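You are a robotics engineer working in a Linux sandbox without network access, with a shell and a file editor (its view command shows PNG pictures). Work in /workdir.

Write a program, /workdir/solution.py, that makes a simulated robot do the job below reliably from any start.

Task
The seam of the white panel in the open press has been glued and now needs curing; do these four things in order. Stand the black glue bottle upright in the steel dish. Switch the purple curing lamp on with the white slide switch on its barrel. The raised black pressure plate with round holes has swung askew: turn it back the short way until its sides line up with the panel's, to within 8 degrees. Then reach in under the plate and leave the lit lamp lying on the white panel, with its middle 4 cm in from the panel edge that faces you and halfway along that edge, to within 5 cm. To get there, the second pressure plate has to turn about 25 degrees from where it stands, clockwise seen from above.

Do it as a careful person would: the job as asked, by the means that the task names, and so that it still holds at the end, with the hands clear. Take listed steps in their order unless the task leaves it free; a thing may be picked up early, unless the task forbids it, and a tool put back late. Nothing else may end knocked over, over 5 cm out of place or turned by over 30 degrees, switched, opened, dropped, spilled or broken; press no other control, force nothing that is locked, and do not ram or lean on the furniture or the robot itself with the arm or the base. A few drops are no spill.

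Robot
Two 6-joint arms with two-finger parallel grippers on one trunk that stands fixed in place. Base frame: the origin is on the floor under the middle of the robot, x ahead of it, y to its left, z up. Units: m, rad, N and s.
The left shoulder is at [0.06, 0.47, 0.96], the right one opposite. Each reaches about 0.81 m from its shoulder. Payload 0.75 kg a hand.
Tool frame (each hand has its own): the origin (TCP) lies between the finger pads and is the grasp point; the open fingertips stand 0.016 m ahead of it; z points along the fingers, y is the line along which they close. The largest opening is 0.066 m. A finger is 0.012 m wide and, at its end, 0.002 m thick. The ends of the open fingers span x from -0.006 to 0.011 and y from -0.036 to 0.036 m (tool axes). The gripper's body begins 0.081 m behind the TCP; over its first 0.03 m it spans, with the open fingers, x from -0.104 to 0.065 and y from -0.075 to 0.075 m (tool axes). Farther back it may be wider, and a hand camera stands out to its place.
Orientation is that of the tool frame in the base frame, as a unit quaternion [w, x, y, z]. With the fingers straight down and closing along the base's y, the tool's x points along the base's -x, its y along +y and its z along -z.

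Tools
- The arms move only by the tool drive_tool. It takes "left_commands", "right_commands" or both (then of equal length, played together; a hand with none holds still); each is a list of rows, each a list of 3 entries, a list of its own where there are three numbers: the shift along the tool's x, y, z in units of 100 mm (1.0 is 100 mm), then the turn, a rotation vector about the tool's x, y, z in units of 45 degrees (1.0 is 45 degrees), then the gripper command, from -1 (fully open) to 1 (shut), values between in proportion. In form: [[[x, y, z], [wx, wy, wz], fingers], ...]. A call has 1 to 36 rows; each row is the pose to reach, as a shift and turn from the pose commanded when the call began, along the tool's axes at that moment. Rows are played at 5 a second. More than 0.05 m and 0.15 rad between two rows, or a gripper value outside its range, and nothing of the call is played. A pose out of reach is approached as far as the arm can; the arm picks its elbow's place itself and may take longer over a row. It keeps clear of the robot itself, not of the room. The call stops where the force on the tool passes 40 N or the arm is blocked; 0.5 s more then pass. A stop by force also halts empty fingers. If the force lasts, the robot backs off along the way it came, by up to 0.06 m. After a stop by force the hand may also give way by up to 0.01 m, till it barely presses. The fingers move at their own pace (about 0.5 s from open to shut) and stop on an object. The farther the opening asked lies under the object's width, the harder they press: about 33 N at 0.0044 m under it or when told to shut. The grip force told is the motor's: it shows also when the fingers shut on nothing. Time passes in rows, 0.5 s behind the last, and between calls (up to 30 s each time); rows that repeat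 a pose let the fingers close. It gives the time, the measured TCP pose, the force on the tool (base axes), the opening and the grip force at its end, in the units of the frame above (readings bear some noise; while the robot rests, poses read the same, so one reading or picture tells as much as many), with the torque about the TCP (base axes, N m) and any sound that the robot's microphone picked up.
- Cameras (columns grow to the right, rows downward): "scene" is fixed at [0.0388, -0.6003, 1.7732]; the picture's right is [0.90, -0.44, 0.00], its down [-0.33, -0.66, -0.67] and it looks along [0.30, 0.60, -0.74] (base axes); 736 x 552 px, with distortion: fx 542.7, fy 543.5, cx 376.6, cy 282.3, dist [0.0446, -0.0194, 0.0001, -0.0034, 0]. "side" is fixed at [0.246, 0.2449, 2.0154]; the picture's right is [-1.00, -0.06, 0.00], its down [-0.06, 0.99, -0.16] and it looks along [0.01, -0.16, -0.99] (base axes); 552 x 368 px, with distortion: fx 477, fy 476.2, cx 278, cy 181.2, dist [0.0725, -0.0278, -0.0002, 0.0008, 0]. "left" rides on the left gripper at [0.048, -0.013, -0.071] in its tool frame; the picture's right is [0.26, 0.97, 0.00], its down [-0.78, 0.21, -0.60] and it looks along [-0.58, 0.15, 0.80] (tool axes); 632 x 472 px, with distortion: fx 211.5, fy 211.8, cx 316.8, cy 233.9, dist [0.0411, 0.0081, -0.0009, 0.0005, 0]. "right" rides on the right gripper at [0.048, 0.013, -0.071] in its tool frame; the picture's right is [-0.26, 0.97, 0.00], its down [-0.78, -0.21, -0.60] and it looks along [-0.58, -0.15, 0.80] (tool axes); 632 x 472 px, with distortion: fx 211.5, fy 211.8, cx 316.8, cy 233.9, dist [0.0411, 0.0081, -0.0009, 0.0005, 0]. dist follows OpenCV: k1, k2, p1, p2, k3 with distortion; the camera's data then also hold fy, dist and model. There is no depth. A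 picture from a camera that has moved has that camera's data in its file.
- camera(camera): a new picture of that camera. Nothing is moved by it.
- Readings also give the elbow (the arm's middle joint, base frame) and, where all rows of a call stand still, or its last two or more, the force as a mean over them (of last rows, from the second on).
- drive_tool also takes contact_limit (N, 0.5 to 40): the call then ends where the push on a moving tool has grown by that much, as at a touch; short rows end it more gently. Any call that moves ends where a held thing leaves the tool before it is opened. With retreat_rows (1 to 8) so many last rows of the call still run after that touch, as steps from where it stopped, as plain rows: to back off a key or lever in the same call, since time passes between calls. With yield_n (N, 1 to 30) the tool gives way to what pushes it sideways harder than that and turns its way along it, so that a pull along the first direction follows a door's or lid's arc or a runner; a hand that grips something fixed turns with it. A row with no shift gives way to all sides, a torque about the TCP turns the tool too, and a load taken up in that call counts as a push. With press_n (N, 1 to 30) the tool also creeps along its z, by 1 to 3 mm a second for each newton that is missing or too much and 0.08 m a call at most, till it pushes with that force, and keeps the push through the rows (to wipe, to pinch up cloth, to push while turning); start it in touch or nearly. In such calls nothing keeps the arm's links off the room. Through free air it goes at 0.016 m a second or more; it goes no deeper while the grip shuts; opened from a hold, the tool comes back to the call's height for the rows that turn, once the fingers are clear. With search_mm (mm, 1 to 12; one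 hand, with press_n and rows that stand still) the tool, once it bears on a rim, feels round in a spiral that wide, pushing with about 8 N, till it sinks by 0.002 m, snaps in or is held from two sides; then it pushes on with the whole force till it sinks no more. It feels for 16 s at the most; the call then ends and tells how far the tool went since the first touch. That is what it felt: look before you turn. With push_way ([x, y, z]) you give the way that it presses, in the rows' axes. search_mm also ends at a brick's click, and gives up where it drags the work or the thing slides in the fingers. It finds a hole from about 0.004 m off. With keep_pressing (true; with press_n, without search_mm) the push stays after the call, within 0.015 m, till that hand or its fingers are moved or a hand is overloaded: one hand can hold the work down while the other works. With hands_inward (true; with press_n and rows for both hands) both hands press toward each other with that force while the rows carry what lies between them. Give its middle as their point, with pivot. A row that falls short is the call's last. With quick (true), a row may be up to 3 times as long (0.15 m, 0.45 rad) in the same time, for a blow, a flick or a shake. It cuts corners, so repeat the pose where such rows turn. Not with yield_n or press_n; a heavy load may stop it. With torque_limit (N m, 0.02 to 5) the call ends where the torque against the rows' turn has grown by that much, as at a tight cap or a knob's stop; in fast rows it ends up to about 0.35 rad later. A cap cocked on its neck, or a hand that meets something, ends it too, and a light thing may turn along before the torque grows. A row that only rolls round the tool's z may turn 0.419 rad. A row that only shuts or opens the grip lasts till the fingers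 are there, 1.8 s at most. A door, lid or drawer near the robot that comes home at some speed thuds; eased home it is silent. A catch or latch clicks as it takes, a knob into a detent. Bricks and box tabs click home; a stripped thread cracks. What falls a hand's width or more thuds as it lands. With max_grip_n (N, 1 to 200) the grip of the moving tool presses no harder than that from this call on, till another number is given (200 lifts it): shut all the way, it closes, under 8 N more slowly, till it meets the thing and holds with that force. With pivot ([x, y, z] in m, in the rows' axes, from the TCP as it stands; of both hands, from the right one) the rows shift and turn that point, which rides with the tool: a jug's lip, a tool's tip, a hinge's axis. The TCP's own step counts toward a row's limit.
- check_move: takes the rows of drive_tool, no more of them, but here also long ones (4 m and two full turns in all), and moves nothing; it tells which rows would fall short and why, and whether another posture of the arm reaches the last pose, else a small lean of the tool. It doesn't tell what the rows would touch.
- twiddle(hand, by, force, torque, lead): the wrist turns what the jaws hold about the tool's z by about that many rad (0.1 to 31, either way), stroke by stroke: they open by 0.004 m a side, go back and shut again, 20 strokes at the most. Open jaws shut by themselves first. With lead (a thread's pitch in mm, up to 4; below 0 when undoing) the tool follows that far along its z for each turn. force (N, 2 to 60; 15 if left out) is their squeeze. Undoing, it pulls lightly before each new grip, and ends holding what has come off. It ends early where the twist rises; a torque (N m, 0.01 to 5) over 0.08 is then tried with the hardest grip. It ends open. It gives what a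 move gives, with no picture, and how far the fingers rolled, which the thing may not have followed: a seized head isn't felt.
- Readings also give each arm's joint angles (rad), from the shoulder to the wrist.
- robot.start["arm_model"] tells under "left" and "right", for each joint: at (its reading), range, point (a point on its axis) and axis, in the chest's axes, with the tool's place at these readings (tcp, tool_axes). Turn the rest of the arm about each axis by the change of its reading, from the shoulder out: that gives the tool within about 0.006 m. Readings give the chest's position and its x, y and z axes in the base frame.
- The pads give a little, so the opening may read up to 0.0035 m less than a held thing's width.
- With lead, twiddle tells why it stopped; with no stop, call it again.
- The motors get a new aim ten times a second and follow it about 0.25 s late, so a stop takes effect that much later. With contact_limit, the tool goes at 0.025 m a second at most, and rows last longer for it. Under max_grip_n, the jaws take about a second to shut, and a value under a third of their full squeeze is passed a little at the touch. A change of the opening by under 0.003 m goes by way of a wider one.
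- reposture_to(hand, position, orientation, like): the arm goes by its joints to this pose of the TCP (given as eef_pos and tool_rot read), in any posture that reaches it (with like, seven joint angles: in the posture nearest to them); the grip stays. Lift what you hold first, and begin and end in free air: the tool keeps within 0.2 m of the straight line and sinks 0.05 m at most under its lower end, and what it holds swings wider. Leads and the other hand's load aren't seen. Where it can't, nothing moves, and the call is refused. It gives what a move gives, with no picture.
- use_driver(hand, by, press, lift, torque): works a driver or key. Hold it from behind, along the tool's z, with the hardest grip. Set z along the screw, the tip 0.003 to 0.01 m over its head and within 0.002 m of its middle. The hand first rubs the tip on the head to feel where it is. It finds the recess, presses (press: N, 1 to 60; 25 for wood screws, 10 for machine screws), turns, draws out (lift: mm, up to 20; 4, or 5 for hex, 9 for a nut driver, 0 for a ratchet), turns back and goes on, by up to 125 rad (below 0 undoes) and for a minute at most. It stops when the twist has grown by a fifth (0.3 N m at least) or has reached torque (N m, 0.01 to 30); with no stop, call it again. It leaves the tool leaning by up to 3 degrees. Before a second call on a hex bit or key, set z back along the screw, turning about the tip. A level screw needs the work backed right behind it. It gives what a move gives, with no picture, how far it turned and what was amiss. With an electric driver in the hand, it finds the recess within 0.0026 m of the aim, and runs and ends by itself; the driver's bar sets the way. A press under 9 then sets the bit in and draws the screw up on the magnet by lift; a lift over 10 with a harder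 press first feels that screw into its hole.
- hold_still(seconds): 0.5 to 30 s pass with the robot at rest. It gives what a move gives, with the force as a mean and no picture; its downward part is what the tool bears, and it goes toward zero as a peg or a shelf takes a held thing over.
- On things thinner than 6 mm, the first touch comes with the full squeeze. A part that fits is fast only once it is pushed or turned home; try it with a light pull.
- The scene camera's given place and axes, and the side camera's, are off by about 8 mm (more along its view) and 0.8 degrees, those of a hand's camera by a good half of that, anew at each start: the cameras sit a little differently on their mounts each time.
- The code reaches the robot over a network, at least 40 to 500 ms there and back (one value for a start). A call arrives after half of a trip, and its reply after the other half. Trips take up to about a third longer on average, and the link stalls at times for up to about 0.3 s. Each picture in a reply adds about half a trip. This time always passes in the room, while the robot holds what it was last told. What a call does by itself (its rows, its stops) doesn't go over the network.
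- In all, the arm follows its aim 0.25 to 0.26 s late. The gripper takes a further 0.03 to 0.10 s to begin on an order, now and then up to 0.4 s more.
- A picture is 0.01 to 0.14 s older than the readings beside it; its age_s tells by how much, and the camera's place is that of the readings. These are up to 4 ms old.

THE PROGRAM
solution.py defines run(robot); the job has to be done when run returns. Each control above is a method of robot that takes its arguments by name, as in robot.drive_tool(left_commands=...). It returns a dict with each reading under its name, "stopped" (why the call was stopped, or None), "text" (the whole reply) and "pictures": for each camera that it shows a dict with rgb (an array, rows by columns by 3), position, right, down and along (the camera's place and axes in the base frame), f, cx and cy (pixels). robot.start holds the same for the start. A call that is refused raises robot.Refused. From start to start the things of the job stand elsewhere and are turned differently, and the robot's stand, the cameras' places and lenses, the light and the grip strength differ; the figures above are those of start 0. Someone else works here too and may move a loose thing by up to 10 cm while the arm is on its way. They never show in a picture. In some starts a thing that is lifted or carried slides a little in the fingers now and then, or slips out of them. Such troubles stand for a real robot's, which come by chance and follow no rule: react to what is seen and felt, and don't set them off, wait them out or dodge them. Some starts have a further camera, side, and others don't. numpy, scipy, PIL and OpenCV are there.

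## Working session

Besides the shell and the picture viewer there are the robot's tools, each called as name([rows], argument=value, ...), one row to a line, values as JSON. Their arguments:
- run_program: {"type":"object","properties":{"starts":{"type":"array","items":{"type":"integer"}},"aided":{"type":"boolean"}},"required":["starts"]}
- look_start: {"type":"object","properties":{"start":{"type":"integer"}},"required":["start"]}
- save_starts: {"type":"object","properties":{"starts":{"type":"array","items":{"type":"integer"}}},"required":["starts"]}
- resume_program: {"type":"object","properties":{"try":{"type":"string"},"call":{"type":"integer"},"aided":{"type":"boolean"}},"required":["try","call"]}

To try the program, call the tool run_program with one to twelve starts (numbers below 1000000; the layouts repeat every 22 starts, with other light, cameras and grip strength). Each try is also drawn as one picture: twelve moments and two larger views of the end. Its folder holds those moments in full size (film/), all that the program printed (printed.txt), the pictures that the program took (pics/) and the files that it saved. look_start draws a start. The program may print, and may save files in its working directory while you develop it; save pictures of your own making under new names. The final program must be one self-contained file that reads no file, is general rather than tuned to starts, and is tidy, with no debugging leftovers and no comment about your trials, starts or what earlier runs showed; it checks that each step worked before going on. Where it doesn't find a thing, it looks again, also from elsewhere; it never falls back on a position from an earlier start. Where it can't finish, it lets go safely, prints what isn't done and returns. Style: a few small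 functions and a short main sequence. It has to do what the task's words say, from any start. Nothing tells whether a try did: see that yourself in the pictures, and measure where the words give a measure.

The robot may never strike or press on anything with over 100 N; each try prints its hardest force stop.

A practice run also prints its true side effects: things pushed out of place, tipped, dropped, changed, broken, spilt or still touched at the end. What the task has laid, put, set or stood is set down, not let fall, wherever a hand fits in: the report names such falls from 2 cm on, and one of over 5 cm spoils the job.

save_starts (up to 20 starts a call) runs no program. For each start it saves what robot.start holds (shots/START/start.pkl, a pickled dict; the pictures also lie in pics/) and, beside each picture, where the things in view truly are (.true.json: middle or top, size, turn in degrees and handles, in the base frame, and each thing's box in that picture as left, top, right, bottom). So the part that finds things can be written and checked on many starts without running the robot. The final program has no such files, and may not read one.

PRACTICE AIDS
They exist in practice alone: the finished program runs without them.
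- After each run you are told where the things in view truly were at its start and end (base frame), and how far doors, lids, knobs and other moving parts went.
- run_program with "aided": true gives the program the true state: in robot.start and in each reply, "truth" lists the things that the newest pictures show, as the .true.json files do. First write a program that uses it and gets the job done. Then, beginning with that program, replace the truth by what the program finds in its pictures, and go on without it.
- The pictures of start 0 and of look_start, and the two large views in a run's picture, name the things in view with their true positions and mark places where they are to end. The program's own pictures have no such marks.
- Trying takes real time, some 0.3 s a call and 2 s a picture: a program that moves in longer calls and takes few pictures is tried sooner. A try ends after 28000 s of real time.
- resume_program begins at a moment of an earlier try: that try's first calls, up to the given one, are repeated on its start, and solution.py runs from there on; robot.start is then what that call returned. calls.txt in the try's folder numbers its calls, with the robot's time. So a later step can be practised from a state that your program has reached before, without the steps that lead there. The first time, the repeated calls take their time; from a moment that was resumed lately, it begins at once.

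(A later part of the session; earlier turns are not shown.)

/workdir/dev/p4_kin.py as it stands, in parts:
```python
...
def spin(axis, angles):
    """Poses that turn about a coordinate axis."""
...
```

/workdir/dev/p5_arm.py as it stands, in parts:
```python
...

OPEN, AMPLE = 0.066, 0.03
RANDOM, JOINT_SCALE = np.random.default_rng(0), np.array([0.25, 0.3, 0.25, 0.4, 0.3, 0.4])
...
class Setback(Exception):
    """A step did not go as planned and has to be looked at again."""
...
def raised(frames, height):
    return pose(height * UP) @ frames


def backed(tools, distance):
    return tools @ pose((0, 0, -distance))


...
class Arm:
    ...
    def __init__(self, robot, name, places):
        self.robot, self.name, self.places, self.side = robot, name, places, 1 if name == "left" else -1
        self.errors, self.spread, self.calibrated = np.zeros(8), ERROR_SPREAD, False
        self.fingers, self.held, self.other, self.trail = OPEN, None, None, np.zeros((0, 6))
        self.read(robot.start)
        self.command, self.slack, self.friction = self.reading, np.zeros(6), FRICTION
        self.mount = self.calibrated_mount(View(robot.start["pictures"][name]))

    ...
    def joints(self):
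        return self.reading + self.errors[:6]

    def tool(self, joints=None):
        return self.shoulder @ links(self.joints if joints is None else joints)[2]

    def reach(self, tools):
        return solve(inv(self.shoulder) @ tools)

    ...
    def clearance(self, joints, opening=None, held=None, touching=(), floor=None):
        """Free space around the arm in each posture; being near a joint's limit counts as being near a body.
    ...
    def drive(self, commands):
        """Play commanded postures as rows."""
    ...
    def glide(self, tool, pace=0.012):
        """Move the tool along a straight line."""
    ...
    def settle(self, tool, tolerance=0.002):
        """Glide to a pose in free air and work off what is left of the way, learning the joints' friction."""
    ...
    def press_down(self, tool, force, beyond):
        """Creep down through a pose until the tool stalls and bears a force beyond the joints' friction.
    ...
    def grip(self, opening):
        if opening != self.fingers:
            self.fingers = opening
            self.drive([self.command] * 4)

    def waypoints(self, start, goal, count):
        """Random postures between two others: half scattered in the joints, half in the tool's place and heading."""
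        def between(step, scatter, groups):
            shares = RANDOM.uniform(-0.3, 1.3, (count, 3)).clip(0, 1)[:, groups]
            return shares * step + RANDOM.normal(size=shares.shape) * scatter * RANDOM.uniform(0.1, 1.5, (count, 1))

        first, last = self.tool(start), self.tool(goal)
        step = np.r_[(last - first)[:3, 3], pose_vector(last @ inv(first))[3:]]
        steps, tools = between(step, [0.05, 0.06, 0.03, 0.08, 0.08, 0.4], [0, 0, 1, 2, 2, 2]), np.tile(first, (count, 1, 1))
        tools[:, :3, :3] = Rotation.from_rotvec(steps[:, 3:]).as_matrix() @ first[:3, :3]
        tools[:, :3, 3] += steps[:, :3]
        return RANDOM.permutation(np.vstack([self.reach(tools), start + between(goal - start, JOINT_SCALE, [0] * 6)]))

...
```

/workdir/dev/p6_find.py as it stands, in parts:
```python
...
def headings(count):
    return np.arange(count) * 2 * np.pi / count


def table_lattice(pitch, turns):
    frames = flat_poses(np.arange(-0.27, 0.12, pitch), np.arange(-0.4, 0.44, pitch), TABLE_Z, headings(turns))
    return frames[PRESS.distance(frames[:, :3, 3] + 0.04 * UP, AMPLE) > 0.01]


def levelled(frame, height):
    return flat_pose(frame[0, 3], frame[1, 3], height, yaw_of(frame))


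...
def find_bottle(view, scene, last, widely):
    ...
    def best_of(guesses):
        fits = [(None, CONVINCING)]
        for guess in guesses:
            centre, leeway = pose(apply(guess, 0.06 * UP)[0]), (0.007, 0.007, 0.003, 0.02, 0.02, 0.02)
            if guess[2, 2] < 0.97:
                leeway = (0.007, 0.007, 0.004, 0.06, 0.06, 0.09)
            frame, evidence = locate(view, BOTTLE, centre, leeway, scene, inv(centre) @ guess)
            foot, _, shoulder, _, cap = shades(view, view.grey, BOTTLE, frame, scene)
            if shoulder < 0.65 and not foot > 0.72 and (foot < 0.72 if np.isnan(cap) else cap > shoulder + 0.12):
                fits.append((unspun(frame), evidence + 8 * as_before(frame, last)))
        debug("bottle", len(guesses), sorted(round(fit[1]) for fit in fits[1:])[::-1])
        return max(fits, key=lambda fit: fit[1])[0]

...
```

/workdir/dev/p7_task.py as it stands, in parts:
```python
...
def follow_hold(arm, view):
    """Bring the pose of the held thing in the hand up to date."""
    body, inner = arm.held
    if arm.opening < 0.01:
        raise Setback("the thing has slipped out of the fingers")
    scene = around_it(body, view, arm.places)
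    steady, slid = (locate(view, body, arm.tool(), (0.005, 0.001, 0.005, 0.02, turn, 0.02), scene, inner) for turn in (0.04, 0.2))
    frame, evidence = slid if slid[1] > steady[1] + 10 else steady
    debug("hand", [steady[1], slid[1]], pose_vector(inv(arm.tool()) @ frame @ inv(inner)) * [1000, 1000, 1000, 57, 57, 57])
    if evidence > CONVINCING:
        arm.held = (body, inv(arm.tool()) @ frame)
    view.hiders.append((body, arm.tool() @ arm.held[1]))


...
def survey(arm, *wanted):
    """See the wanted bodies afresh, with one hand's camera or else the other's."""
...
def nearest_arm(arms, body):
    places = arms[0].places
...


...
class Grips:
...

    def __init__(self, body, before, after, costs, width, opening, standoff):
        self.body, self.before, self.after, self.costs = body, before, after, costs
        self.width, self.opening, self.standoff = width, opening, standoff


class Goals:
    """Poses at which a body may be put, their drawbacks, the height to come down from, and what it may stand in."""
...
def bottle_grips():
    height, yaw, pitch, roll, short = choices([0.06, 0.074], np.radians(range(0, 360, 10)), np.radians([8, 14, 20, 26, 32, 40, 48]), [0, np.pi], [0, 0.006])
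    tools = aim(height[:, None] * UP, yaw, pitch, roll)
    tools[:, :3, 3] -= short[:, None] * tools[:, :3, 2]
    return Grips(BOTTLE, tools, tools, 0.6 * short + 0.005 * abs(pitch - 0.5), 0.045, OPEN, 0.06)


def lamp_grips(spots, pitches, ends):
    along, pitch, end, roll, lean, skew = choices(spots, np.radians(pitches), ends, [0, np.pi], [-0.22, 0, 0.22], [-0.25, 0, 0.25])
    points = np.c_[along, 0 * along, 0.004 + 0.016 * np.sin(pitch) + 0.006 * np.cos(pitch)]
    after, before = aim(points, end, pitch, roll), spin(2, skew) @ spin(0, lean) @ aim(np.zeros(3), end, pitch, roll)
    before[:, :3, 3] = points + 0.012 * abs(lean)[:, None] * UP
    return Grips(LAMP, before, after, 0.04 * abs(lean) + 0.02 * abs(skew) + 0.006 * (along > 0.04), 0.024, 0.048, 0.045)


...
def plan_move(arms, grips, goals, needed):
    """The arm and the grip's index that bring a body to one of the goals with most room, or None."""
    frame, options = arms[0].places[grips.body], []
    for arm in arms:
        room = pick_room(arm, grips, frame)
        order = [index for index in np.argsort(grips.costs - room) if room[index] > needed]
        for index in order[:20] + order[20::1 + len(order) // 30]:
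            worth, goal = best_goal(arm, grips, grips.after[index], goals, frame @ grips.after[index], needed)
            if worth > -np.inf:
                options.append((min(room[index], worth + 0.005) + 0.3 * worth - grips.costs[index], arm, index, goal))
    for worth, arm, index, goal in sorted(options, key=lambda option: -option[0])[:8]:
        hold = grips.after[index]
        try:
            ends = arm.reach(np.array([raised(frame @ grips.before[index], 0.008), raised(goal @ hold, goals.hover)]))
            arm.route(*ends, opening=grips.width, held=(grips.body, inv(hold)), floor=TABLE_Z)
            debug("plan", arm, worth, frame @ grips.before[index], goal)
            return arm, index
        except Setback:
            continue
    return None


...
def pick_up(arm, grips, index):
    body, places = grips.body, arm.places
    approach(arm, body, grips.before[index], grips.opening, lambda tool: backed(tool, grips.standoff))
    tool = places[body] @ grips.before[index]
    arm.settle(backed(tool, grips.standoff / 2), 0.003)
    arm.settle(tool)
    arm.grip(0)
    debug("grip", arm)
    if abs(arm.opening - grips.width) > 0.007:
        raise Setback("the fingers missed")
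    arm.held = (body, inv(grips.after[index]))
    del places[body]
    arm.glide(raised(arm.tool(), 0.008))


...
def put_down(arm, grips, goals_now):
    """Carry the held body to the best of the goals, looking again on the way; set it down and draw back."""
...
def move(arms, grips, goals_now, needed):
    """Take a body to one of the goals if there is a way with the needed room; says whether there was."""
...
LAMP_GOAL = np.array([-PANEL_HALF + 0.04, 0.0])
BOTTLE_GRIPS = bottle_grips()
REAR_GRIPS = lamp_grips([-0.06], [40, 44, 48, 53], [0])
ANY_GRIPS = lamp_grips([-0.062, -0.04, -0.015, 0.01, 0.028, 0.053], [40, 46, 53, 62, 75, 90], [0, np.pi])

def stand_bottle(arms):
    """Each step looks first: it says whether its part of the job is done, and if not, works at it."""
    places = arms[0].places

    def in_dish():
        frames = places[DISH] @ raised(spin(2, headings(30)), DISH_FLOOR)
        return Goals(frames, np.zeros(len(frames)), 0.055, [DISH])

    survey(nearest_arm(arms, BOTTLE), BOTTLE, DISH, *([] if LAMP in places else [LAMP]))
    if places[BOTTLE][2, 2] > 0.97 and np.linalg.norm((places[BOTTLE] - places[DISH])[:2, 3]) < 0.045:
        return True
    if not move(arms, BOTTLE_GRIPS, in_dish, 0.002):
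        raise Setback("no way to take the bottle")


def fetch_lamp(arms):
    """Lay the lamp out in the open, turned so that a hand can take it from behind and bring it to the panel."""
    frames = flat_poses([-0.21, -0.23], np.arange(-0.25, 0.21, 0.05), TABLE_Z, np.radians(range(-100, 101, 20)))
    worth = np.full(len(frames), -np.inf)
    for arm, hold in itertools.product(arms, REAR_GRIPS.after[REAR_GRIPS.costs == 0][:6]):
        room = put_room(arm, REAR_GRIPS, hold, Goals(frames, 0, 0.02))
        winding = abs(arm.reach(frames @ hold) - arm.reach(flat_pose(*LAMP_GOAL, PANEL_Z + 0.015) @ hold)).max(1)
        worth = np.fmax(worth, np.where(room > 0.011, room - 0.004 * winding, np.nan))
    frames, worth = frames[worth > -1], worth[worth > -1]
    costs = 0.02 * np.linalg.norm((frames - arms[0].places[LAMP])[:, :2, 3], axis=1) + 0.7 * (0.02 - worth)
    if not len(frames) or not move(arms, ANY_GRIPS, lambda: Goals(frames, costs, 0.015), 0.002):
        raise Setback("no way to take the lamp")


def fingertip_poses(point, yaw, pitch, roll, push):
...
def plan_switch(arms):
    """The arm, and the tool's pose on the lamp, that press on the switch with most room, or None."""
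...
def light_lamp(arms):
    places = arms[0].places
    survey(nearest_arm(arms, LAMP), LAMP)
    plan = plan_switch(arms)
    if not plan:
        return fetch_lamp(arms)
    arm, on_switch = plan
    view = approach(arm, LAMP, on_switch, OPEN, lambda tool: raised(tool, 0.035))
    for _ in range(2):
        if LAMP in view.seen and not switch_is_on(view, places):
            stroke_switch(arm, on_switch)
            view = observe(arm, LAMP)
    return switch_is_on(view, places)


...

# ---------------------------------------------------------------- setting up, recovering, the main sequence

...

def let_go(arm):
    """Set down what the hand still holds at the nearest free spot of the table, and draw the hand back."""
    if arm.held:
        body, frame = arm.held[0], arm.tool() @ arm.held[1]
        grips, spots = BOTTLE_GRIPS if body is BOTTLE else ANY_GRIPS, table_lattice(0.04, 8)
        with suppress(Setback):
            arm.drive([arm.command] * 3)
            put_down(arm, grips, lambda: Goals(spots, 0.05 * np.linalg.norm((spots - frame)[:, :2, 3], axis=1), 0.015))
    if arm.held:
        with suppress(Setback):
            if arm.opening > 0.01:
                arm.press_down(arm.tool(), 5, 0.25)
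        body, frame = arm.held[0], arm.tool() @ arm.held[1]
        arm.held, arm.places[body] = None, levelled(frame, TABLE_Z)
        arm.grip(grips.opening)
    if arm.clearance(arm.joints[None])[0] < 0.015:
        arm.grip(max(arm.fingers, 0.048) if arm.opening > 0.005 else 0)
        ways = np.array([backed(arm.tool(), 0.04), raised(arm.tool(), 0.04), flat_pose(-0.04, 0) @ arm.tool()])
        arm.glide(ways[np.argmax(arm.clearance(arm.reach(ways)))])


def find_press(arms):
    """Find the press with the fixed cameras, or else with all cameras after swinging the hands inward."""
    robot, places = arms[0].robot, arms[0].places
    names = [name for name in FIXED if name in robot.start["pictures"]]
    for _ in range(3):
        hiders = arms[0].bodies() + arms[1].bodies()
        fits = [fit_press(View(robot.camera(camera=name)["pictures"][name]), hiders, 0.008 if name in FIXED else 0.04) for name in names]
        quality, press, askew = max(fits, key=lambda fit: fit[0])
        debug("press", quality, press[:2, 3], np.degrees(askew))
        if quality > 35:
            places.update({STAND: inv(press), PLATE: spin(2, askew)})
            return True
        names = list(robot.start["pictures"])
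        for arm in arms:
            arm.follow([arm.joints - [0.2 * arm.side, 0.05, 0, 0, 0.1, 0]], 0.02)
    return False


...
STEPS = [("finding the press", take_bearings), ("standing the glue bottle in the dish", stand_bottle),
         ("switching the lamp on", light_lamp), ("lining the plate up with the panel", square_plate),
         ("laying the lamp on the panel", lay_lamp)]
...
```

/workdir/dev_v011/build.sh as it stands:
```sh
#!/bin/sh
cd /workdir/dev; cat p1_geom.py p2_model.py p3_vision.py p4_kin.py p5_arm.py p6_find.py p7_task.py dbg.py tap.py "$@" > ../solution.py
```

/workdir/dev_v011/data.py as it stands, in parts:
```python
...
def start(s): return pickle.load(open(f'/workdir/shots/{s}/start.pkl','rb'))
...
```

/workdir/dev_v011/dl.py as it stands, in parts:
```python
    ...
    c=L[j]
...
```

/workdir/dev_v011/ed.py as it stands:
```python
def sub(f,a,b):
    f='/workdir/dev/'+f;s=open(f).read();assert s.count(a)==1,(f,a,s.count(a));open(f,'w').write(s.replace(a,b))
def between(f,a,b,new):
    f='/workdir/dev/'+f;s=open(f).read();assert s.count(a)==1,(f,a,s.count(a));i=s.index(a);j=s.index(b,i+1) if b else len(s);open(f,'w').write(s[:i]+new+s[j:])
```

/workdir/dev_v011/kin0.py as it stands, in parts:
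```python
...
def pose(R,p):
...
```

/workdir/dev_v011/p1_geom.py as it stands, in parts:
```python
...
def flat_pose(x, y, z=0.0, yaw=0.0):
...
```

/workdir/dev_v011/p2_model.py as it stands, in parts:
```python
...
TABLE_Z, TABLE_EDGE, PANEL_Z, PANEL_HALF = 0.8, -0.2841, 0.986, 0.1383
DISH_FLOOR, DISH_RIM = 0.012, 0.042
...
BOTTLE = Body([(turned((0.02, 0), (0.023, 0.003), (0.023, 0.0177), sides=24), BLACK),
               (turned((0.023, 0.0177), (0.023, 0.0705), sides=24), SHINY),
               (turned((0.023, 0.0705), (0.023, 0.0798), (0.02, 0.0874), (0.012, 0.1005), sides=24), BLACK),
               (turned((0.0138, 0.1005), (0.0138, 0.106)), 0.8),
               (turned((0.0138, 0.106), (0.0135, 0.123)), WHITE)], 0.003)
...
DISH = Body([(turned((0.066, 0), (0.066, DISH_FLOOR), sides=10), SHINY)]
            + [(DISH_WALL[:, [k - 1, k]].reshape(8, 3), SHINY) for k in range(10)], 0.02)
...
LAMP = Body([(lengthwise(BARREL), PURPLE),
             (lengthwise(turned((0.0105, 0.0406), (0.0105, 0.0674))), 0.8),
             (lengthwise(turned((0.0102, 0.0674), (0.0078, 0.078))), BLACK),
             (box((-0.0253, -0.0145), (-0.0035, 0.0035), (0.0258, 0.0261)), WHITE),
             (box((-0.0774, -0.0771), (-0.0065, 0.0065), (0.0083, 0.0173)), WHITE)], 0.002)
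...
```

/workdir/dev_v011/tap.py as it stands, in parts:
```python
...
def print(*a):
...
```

```bash
cd /workdir/dev; python3 - <<'E'
from ed import *
sub('p6_find.py','if shoulder < 0.65 and not foot > 0.72 and (foot','if shoulder < 0.65 and (foot')
sub('p7_task.py','''    if arm.opening < 0.01:
        raise Setback("the thing has slipped out of the fingers")''','''    if not arm.has_hold_of(body):
        raise Setback("the thing has slipped from its grip")''')
sub('p7_task.py','''    if abs(arm.opening - grips.width) > 0.007:
        raise''','''    if not arm.has_hold_of(body):
        raise''')
sub('p7_task.py','''    def __init__(self, body, before, after, costs, width, opening, standoff):
        self.body, self.before, self.after, self.costs = body, before, after, costs
        self.width, self.opening, self.standoff = width, opening, standoff''','''    def __init__(self, body, before, after, costs, opening, standoff):
        self.body, self.before, self.after, self.costs = body, before, after, costs
        self.opening, self.standoff = opening, standoff''')
sub('p7_task.py','0.045, OPEN, 0.06)','OPEN, 0.06)')
sub('p7_task.py','0.024, 0.048, 0.045)','0.048, 0.045)')
sub('p7_task.py','opening=grips.width,','opening=WIDTHS[grips.body],')
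sub('p5_arm.py','OPEN, AMPLE = 0.066, 0.03','OPEN, AMPLE, WIDTHS = 0.066, 0.03, {BOTTLE: 0.045, LAMP: 0.024}')
sub('p5_arm.py','''    def waypoints(''','''    def has_hold_of(self, body):
        return abs(self.opening - WIDTHS[body]) < 0.007

    def waypoints(''')
between('p7_task.py','def let_go(arm):','def find_press','''def let_go(arm):
    """Set down what the hand still holds, at the nearest free spot of the table or else right below, and draw the hand back."""
    if arm.held:
        body, frame, spots = arm.held[0], arm.tool() @ arm.held[1], table_lattice(0.04, 8)
        grips, nearby = BOTTLE_GRIPS if body is BOTTLE else ANY_GRIPS, 0.05 * np.linalg.norm((spots - frame)[:, :2, 3], axis=1)
        try:
            arm.drive([arm.command] * 3)
            put_down(arm, grips, lambda: Goals(spots, nearby, 0.015))
        except Setback:
            drop_hold(arm, grips.opening)
    if arm.clearance(arm.joints[None])[0] < 0.015:
        arm.grip(max(arm.fingers, 0.048) if arm.opening > 0.005 else 0)
        ways = np.array([backed(arm.tool(), 0.04), raised(arm.tool(), 0.04), flat_pose(-0.04, 0) @ arm.tool()])
        arm.glide(ways[np.argmax(arm.clearance(arm.reach(ways)))])


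''')
sub('p7_task.py','def let_go(arm):','''def give_up_hold(arm, opening):
    """Lower whatever is between the fingers until it rests, open them, and expect the thing right below."""
    if arm.held:
        with suppress(Setback):
            if arm.opening > 0.01:
                arm.press_down(arm.tool(), 5, 0.25)
        body, frame = arm.held[0], arm.tool() @ arm.held[1]
        over_panel = frame[2, 3] > 0.95 and abs(frame[:2, 3]).max() < PANEL_HALF + 0.02
        arm.held, arm.places[body] = None, levelled(frame, PANEL_Z if over_panel else TABLE_Z)
        arm.grip(opening)


def let_go(arm):''')
sub('p7_task.py','drop_hold(arm','give_up_hold(arm')
E
cat > x2.py <<'E'

# fault injection: the bottle leaves the fingers over the dish's rim
STEPS[:] = STEPS[:2]
plain_touch, DROP = touch_down, [True]
def touch_down(arm, tool, hover):
    if DROP[0]:
        DROP[0] = False
        a = (sum(arm.robot.start["left_eef_pos"]) * 7919 % 1) * 6.28
        goal = pose((0.052 * np.cos(a), 0.052 * np.sin(a), hover + 0.005)) @ tool
        if arm.clearance(arm.reach(goal[None]))[0] < 0.005: goal = pose((-0.052 * np.cos(a), -0.052 * np.sin(a), hover + 0.005)) @ tool
        arm.settle(goal)
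        print("DROP", (arm.tool() @ arm.held[1])[:3, 3].round(3))
        arm.grip(0.056); arm.drive([arm.command] * 3); arm.glide(backed(arm.tool(), 0.03)); arm.grip(0)
        raise Setback("injected")
    return plain_touch(arm, tool, hover)
E
./build.sh x2.py
```

```text
(no output)
```

run_program(starts=[0,3,5,10], aided=true)

```text
start 0: the program ran to its end; ended at 155 s after 79 calls; force stops 0; side effects: glue bottle was let fall 4 cm into its place; picture: runs/014_start0/film.png
truly, at the start (base frame, m): glue bottle middle [0.302, 0.158, 0.861], turned -55.0 degrees; kitting dish middle [0.42, 0.308, 0.821], turned 135.0 degrees; curing lamp switch middle [0.314, -0.14, 0.83], slid to 0.0 (shut 0.0, open 0.008); second pressure plate middle [0.504, -0.007, 1.109], turned to 25.0 degrees (shut 0.0, open 360.0); curing lamp middle [0.322, -0.14, 0.813], turned 178.0 degrees; finished cover panel middle [0.504, -0.007, 0.981], turned 0.0 degrees; second full-turn button middle [0.532, 0.469, 1.223], slid to -0.0 (shut 0.0, open 0.004); second speed switch middle [0.54, 0.554, 1.227], turned to 90.0 degrees (shut 0.0, open 90.0); lid middle [0.302, 0.158, 0.918], turned -55.0 degrees; second front lifting shoe middle [0.504, -0.147, 0.968], slid to -0.0 (shut 0.0, open 0.022); second back lifting shoe middle [0.504, 0.133, 0.968], slid to -0.0 (shut 0.0, open 0.022)
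truly, at the end (base frame, m): glue bottle middle [0.428, 0.305, 0.875], turned 104.0 degrees; kitting dish middle [0.42, 0.308, 0.821], turned 136.0 degrees; curing lamp switch middle [0.314, -0.14, 0.83], slid to 0.0 (shut 0.0, open 0.008); second pressure plate middle [0.504, -0.007, 1.109], turned to 25.0 degrees (shut 0.0, open 360.0); curing lamp middle [0.322, -0.14, 0.813], turned 178.0 degrees; finished cover panel middle [0.504, -0.007, 0.981], turned 0.0 degrees; lid middle [0.428, 0.305, 0.932], turned 104.0 degrees; second full-turn button middle [0.532, 0.469, 1.223], slid to -0.0 (shut 0.0, open 0.004); second speed switch middle [0.54, 0.554, 1.227], turned to 90.0 degrees (shut 0.0, open 90.0); second front lifting shoe middle [0.504, -0.147, 0.968], slid to -0.0 (shut 0.0, open 0.022); second back lifting shoe middle [0.504, 0.133, 0.968], slid to -0.0 (shut 0.0, open 0.022); second left lifting shoe middle [0.364, -0.007, 0.968], slid to -0.0 (shut 0.0, open 0.022); second press ram middle [0.502, -0.007, 1.217], slid to 0.11 (shut -0.008, open 0.11)
truly, parts that move: curing lamp switch slides from 0 (shut) to 8 (open) mm: 0 at the start, 0 to 0 on the way, 0 at the end; second pressure plate turns from 0 (shut) to 360 (open) degrees: 25 at the start, 25 to 25 on the way, 25 at the end; second full-turn button slides from 0 (shut) to 4 (open) mm: -0 at the start, -0 to -0 on the way, -0 at the end; second speed switch turns from 0 (shut) to 90 (open) degrees: 90 at the start, 90 to 90 on the way, 90 at the end; second front lifting shoe slides from 0 (shut) to 22 (open) mm: -0 at the start, -0 to -0 on the way, -0 at the end; second back lifting shoe slides from 0 (shut) to 22 (open) mm: -0 at the start, -0 to -0 on the way, -0 at the end; second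 left lifting shoe slides from 0 (shut) to 22 (open) mm: -0 at the start, -0 to -0 on the way, -0 at the end; second press ram slides from -8 (shut) to 110 (open) mm: 110 at the start, 110 to 110 on the way, 110 at the end
DROP [-0.03   0.317  0.87 ]
Setback: injected.

start 3: the program ran to its end; ended at 150 s after 77 calls; force stops 0; side effects: none; picture: runs/014_start3/film.png
truly, at the start (base frame, m): glue bottle middle [0.41, 0.144, 0.861], turned 155.0 degrees; kitting dish middle [0.375, 0.326, 0.821], turned 54.0 degrees; curing lamp switch middle [0.363, 0.049, 0.83], slid to 0.0 (shut 0.0, open 0.008); second pressure plate middle [0.554, 0.043, 1.109], turned to 25.0 degrees (shut 0.0, open 360.0); curing lamp middle [0.371, 0.051, 0.813], turned -166.0 degrees; finished cover panel middle [0.554, 0.043, 0.981], turned 0.0 degrees; lid middle [0.41, 0.144, 0.918], turned 155.0 degrees
truly, at the end (base frame, m): glue bottle middle [0.373, 0.323, 0.875], turned -94.0 degrees; kitting dish middle [0.375, 0.326, 0.821], turned 54.0 degrees; curing lamp switch middle [0.363, 0.049, 0.83], slid to 0.0 (shut 0.0, open 0.008); second pressure plate middle [0.554, 0.043, 1.109], turned to 25.0 degrees (shut 0.0, open 360.0); curing lamp middle [0.371, 0.051, 0.813], turned -166.0 degrees; finished cover panel middle [0.554, 0.043, 0.981], turned 0.0 degrees; lid middle [0.373, 0.323, 0.932], turned -94.0 degrees; second back lifting shoe middle [0.554, 0.183, 0.968], slid to -0.0 (shut 0.0, open 0.022); second left lifting shoe middle [0.414, 0.043, 0.968], slid to -0.0 (shut 0.0, open 0.022); second front lifting shoe middle [0.554, -0.097, 0.968], slid to -0.0 (shut 0.0, open 0.022); second press ram middle [0.552, 0.043, 1.217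], slid to 0.11 (shut -0.008, open 0.11)
truly, parts that move: curing lamp switch slides from 0 (shut) to 8 (open) mm: 0 at the start, 0 to 0 on the way, 0 at the end; second pressure plate turns from 0 (shut) to 360 (open) degrees: 25 at the start, 25 to 25 on the way, 25 at the end; second left lifting shoe slides from 0 (shut) to 22 (open) mm: -0 at the start, -0 to -0 on the way, -0 at the end; second press ram slides from -8 (shut) to 110 (open) mm: 110 at the start, 110 to 110 on the way, 110 at the end; second back lifting shoe slides from 0 (shut) to 22 (open) mm: -0 at the start, -0 to -0 on the way, -0 at the end; second front lifting shoe slides from 0 (shut) to 22 (open) mm: -0 at the start, -0 to -0 on the way, -0 at the end; second turntable turns from 0 (shut) to 360 (open) degrees: 0 at the start, 0 to 0 on the way, 0 at the end
DROP [-0.127  0.269  0.872]
Setback: injected.

start 5: the program ran to its end; ended at 62 s after 36 calls; force stops 0; side effects: glue bottle was let fall 4 cm into its place; picture: runs/014_start5/film.png
truly, at the start (base frame, m): glue bottle middle [0.271, 0.14, 0.861], turned 99.0 degrees; kitting dish middle [0.401, 0.392, 0.821], turned -88.0 degrees; curing lamp switch middle [0.356, -0.1, 0.83], slid to 0.0 (shut 0.0, open 0.008); second pressure plate middle [0.504, 0.043, 1.109], turned to 25.0 degrees (shut 0.0, open 360.0); curing lamp middle [0.358, -0.092, 0.813], turned -108.0 degrees; finished cover panel middle [0.504, 0.043, 0.981], turned 0.0 degrees; second speed switch middle [0.54, 0.604, 1.227], turned to 90.0 degrees (shut 0.0, open 90.0); second zero button middle [0.532, 0.689, 1.223], slid to -0.0 (shut 0.0, open 0.004); lid middle [0.271, 0.14, 0.918], turned 99.0 degrees
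truly, at the end (base frame, m): glue bottle middle [0.371, 0.38, 0.875], turned -150.0 degrees; kitting dish middle [0.401, 0.392, 0.821], turned -88.0 degrees; curing lamp switch middle [0.356, -0.1, 0.83], slid to 0.0 (shut 0.0, open 0.008); second pressure plate middle [0.504, 0.043, 1.109], turned to 25.0 degrees (shut 0.0, open 360.0); curing lamp middle [0.358, -0.092, 0.813], turned -108.0 degrees; finished cover panel middle [0.504, 0.043, 0.981], turned 0.0 degrees; lid middle [0.371, 0.38, 0.932], turned -150.0 degrees; second left lifting shoe middle [0.364, 0.043, 0.968], slid to -0.0 (shut 0.0, open 0.022); second speed switch middle [0.54, 0.604, 1.227], turned to 90.0 degrees (shut 0.0, open 90.0); second press ram middle [0.502, 0.043, 1.217], slid to 0.11 (shut -0.008, open 0.11); second front lifting shoe middle [0.504, -0.097, 0.968], slid to -0.0 (shut 0.0, open 0.022); second zero button middle [0.532, 0.689, 1.223], slid to -0.0 (shut 0.0, open 0.004); second turntable middle [0.504, 0.043, 0.944], turned to 0.0 degrees (shut 0.0, open 360.0)
truly, parts that move: curing lamp switch slides from 0 (shut) to 8 (open) mm: 0 at the start, 0 to 0 on the way, 0 at the end; second pressure plate turns from 0 (shut) to 360 (open) degrees: 25 at the start, 25 to 25 on the way, 25 at the end; second speed switch turns from 0 (shut) to 90 (open) degrees: 90 at the start, 90 to 90 on the way, 90 at the end; second zero button slides from 0 (shut) to 4 (open) mm: -0 at the start, -0 to -0 on the way, -0 at the end; second left lifting shoe slides from 0 (shut) to 22 (open) mm: -0 at the start, -0 to -0 on the way, -0 at the end; second press ram slides from -8 (shut) to 110 (open) mm: 110 at the start, 110 to 110 on the way, 110 at the end; second turntable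 turns from 0 (shut) to 360 (open) degrees: 0 at the start, 0 to 0 on the way, 0 at the end; second back lifting shoe slides from 0 (shut) to 22 (open) mm: -0 at the start, -0 to -0 on the way, -0 at the end
DROP [-0.155  0.34   0.872]
Setback: injected.

start 10: the program ran to its end; ended at 84 s after 41 calls; force stops 0; side effects: glue was dropped, not set down; glue bottle was let fall 4 cm into its place; picture: runs/014_start10/film.png
truly, at the start (base frame, m): glue bottle middle [0.316, 0.072, 0.861], turned -59.0 degrees; kitting dish middle [0.428, 0.228, 0.821], turned 101.0 degrees; curing lamp switch middle [0.242, -0.024, 0.83], slid to 0.0 (shut 0.0, open 0.008); second pressure plate middle [0.504, -0.007, 1.109], turned to 25.0 degrees (shut 0.0, open 360.0); curing lamp middle [0.241, -0.032, 0.813], turned 82.0 degrees; finished cover panel middle [0.504, -0.007, 0.981], turned 0.0 degrees; second front lifting shoe middle [0.504, -0.147, 0.968], slid to -0.0 (shut 0.0, open 0.022); second back lifting shoe middle [0.504, 0.133, 0.968], slid to -0.0 (shut 0.0, open 0.022)
truly, at the end (base frame, m): glue bottle middle [0.432, 0.266, 0.875], turned -70.0 degrees; kitting dish middle [0.428, 0.228, 0.821], turned 101.0 degrees; curing lamp switch middle [0.242, -0.024, 0.83], slid to 0.0 (shut 0.0, open 0.008); second pressure plate middle [0.504, -0.007, 1.109], turned to 25.0 degrees (shut 0.0, open 360.0); curing lamp middle [0.241, -0.032, 0.813], turned 82.0 degrees; finished cover panel middle [0.504, -0.007, 0.981], turned 0.0 degrees; lid middle [0.432, 0.266, 0.932], turned -70.0 degrees; second front lifting shoe middle [0.504, -0.147, 0.968], slid to -0.0 (shut 0.0, open 0.022); second back lifting shoe middle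 [0.504, 0.133, 0.968], slid to -0.0 (shut 0.0, open 0.022); second left lifting shoe middle [0.364, -0.007, 0.968], slid to -0.0 (shut 0.0, open 0.022); second press ram middle [0.502, -0.007, 1.217], slid to 0.11 (shut -0.008, open 0.11)
truly, parts that move: curing lamp switch slides from 0 (shut) to 8 (open) mm: 0 at the start, 0 to 0 on the way, 0 at the end; second pressure plate turns from 0 (shut) to 360 (open) degrees: 25 at the start, 25 to 25 on the way, 25 at the end; second front lifting shoe slides from 0 (shut) to 22 (open) mm: -0 at the start, -0 to -0 on the way, -0 at the end; second back lifting shoe slides from 0 (shut) to 22 (open) mm: -0 at the start, -0 to -0 on the way, -0 at the end; second left lifting shoe slides from 0 (shut) to 22 (open) mm: -0 at the start, -0 to -0 on the way, -0 at the end; second press ram slides from -8 (shut) to 110 (open) mm: 110 at the start, 110 to 110 on the way, 110 at the end; second turntable turns from 0 (shut) to 360 (open) degrees: 0 at the start, 0 to 0 on the way, 0 at the end
DROP [-0.07   0.283  0.87 ]
Setback: injected.
```

```bash
cd /workdir; for s in 0 3 10; do echo == $s; cat runs/014_start$s/say.txt | grep -v "^settle\|^route\|^push\|^    [dlp]\|^left_\|^right\|seen lamp" | cut -c1-200 | sed -n '/DROP/,$p'; done
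```

```text
== 0
PRINT DROP [-0.03   0.317  0.87 ]
PRINT Setback: injected.
look 8 l [-0.046  0.306  0.968] [27. 49. -0.] d 0.5 0.1 51 0.81
look 9 l [-0.122  0.278  0.964] [20. 50. -0.] d 1.1 0.1 53 0.69
  seen dish [-0.086  0.312  0.8  ] 0.0 1.0
    bottle 1 []
    bottle 7 []
    bottle 7 [90, 28, 10, 8]
  seen bottle [-0.056  0.31   0.842] -179.8 0.19
plan left 21 [-0.115  0.31   0.854] [  0.  61. 180.] to [-0.086  0.312  0.812] -60
look 10 l [-0.147  0.313  0.909] [ -0.  60. 179.] d 2.6 0.2 83 0.85
  seen dish [-0.086  0.314  0.8  ] 0.0 1.0
    bottle 1 [135]
  seen bottle [-0.05   0.313  0.839] 178.7 0.16
grip 0.0437
look 11 l [-0.112  0.316  0.853] [  -0.   60. -179.] d 0.0 0.0 1 0.25
hand [106.4, 104.4] [0.8, 0.3, 1.9, 0.5, -0.3, -0.1]
  seen dish [-0.08   0.314  0.8  ] 0.0 1.0
look 12 l [-0.105  0.33   0.906] [-48.  64.  61.] d 2.1 0.6 86 0.83
hand [88.4, 88.5] [0.2, -0.3, -0.5, -0.3, -0.7, -0.2]
look 13 l [-0.079  0.314  0.932] [-59.  41.   1.] d 3.3 0.6 120 0.87
hand [88.0, 88.1] [-0.2, -0.0, 0.5, -0.3, 0.6, 0.1]
look 14 r [-0.19   0.192  0.972] [ 37.  36. 178.] d 6.1 0.7 104 0.86
  seen dish [-0.084  0.316  0.8  ] 0.0 1.0
down [ 1.5 -0.3  1.1] 18
look 15 l [-0.079  0.315  0.876] [-60.  40.  -0.] d 0.6 0.1 70 0.75
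hand [90.5, 95.9] [0.3, -0.0, -0.7, 0.1, -1.3, 0.1]
  seen dish [-0.088  0.318  0.8  ] 0.0 1.0
look 16 l [-0.159  0.384  0.999] [-40.  49.   0.] d 5.4 0.4 202 0.84
  seen dish [-0.082  0.312  0.8  ] 0.0 1.0
    bottle 1 [39]
  seen bottle [-0.074  0.311  0.815] 0.0 1.0
== 3
PRINT DROP [-0.127  0.269  0.872]
PRINT Setback: injected.
look 8 l [-0.144  0.258  0.97 ] [38. 39.  0.] d 0.3 0.1 58 0.98
look 9 l [-0.23   0.186  0.984] [40. 50. -0.] d 3.5 0.4 70 0.7
  seen dish [-0.178  0.286  0.8  ] 0.0 1.0
    bottle 1 []
    bottle 7 [-64, -68]
    bottle 7 [37, -32]
  seen bottle [-0.146  0.275  0.838] 177.6 0.18
plan left 17 [-0.205  0.277  0.85 ] [ -2.  53. 180.] to [-0.178  0.286  0.812] -132
look 10 l [-0.239  0.281  0.902] [ -2.  52. 179.] d 1.0 0.2 74 0.87
  seen dish [-0.178  0.286  0.8  ] 0.0 1.0
    bottle 1 [110]
  seen bottle [-0.143  0.278  0.838] 176.8 0.15
grip 0.0442
look 11 l [-0.204  0.28   0.852] [  -4.   51. -180.] d 0.0 0.0 0 0.0
hand [56.9, 59.9] [2.1, 0.2, -1.0, 0.1, -0.3, -0.0]
  seen dish [-0.174  0.284  0.8  ] 0.0 1.0
look 12 l [-0.187  0.277  0.9  ] [-15.  76. 148.] d 2.8 0.5 33 0.73
hand [113.0, 112.5] [0.1, -0.2, -0.8, -0.1, -1.0, -0.1]
look 13 l [-0.172  0.284  0.925] [-131.   50.    1.] d 2.7 0.5 44 0.87
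hand [74.0, 74.0] [0.0, -0.1, -0.0, -0.0, -0.0, -0.2]
  seen dish [-0.18   0.282  0.8  ] 0.0 1.0
look 14 r [-0.268  0.118  0.964] [ 59.  37. 179.] d 4.1 0.7 157 0.79
  seen dish [-0.178  0.286  0.8  ] 0.0 1.0
down [-0.2  0.   5.1] 17
look 15 l [-0.181  0.279  0.878] [-132.   49.    0.] d 0.0 0.0 28 0.97
hand [71.8, 70.0] [-0.1, -0.1, 0.3, -0.1, 0.0, -0.1]
  seen dish [-0.182  0.28   0.8  ] 0.0 1.0
look 16 l [-0.169  0.353  1.019] [-99.  65.   1.] d 0.6 0.3 238 0.82
  seen dish [-0.18   0.282  0.8  ] 0.0 1.0
    bottle 1 [51]
  seen bottle [-0.181  0.271  0.811] 0.0 1.0
  seen plate [0. 0. 0.] 27.5 1.0
== 10
PRINT DROP [-0.07   0.283  0.87 ]
PRINT Setback: injected.
look 8 l [-0.092  0.29   0.963] [-23.  34.  -1.] d 1.2 0.3 45 0.73
look 9 l [-0.177  0.295  0.959] [-0. 51. -0.] d 4.0 0.4 57 0.64
  seen dish [-0.08   0.234  0.8  ] 0.0 1.0
    bottle 1 []
    bottle 7 [81, 47, 43, 36, 7, -5]
  seen bottle [-0.075  0.272  0.816] 0.0 1.0
```

View /workdir/runs/014_start0/film.png

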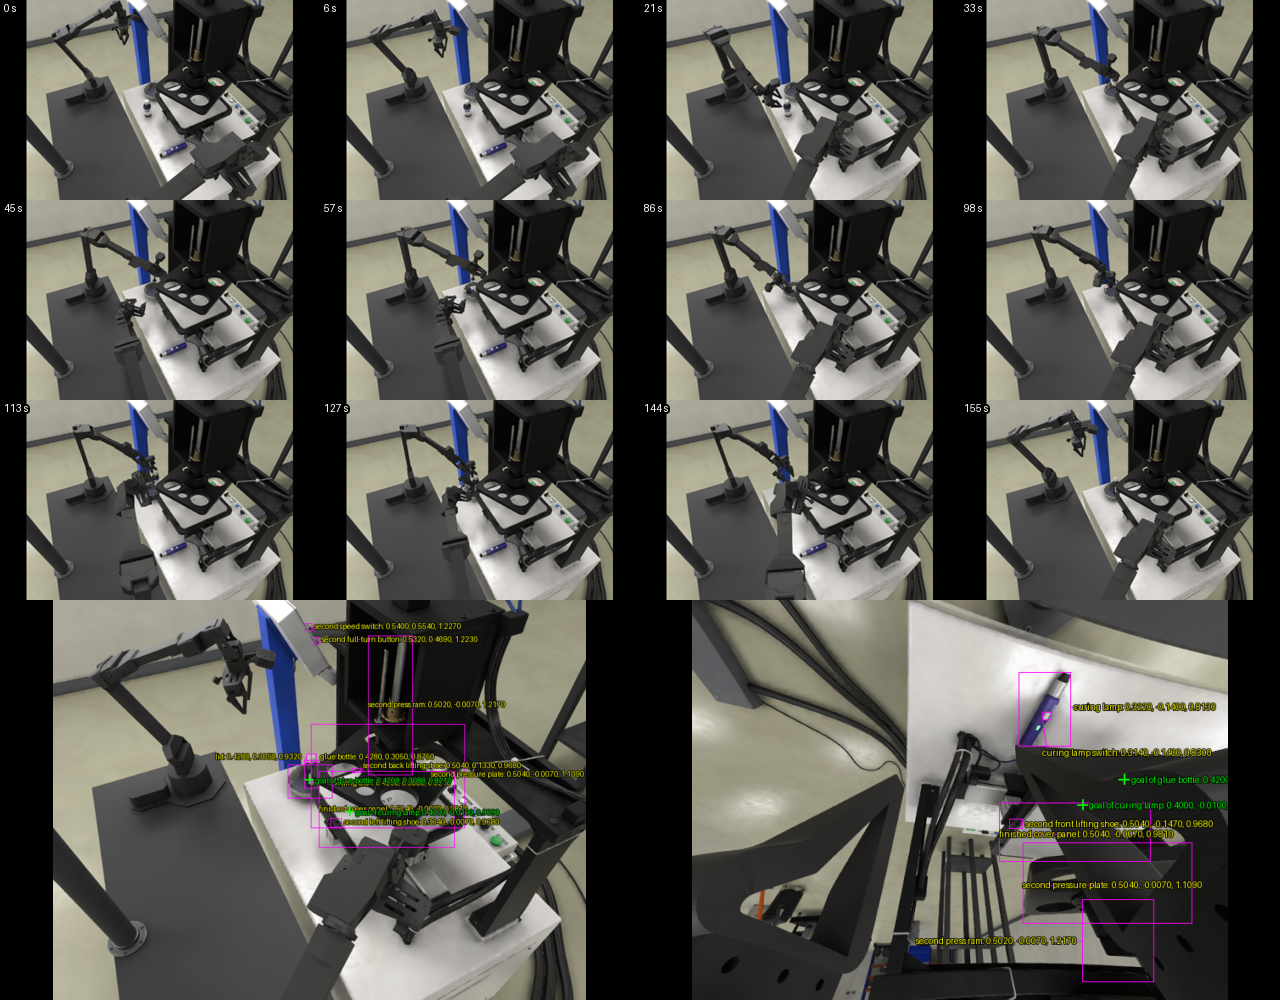

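```bash
cd /workdir/dev; python3 - <<'E'
from ed import *
between('p7_task.py','def stand_bottle(arms):','def fetch_lamp','''def stand_bottle(arms):
    places = arms[0].places

    def in_dish():
        frames = places[DISH] @ raised(spin(2, headings(30)), DISH_FLOOR)
        return Goals(frames, np.zeros(len(frames)), 0.055, [DISH])

    survey(nearest_arm(arms, BOTTLE), BOTTLE, DISH, *([] if LAMP in places else [LAMP]))
    if move(arms, BOTTLE_GRIPS, in_dish, 0.002):
        survey(nearest_arm(arms, BOTTLE), BOTTLE, DISH)
    return places[BOTTLE][2, 2] > 0.97 and np.linalg.norm((places[BOTTLE] - places[DISH])[:2, 3]) < 0.045


''')
between('p7_task.py','''    survey(nearest_arm(arms, LAMP), LAMP)
    if abs(places[LAMP][2, 3] - PANEL_Z)''','# ---------------------------------------------------------------- setting up','''    survey(nearest_arm(arms, LAMP), LAMP)
    if not move(arms, REAR_GRIPS, on_panel, 0.01 if places[LAMP][2, 3] < 0.9 else 0.002):
        fetch_lamp(arms)
        move(arms, REAR_GRIPS, on_panel, 0.002)
    survey(nearest_arm(arms, LAMP), LAMP)
    return abs(places[LAMP][2, 3] - PANEL_Z) < 0.012 and np.linalg.norm(places[LAMP][:2, 3] - LAMP_GOAL) < 0.035


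''')
sub('p7_task.py','''        raise Setback("no way to take the lamp")
''','''        raise Setback("no way to take the lamp")
    survey(nearest_arm(arms, LAMP), LAMP)
''')
sub('p7_task.py','''    plan = plan_switch(arms)
    if not plan:
        return fetch_lamp(arms)
    arm, on_switch = plan
''','''    plan = plan_switch(arms)
    if not plan:
        fetch_lamp(arms)
        plan = plan_switch(arms)
    if not plan:
        raise Setback("no way to reach the switch")
    arm, on_switch = plan
''')
E
export OMP_NUM_THREADS=1 OPENBLAS_NUM_THREADS=1; python3 sim.py 1 13 16; ./build.sh
```

```text
1 11s rows 706 | | l16 (14) | l-17 (14) r13  r27 | l30  | r11 
13 9s rows 579 | | l20   | r21 | r30 | r27  r19  
16 7s rows 673 | | l17   | l-1000 r0  r30 | l30  | r11  
```

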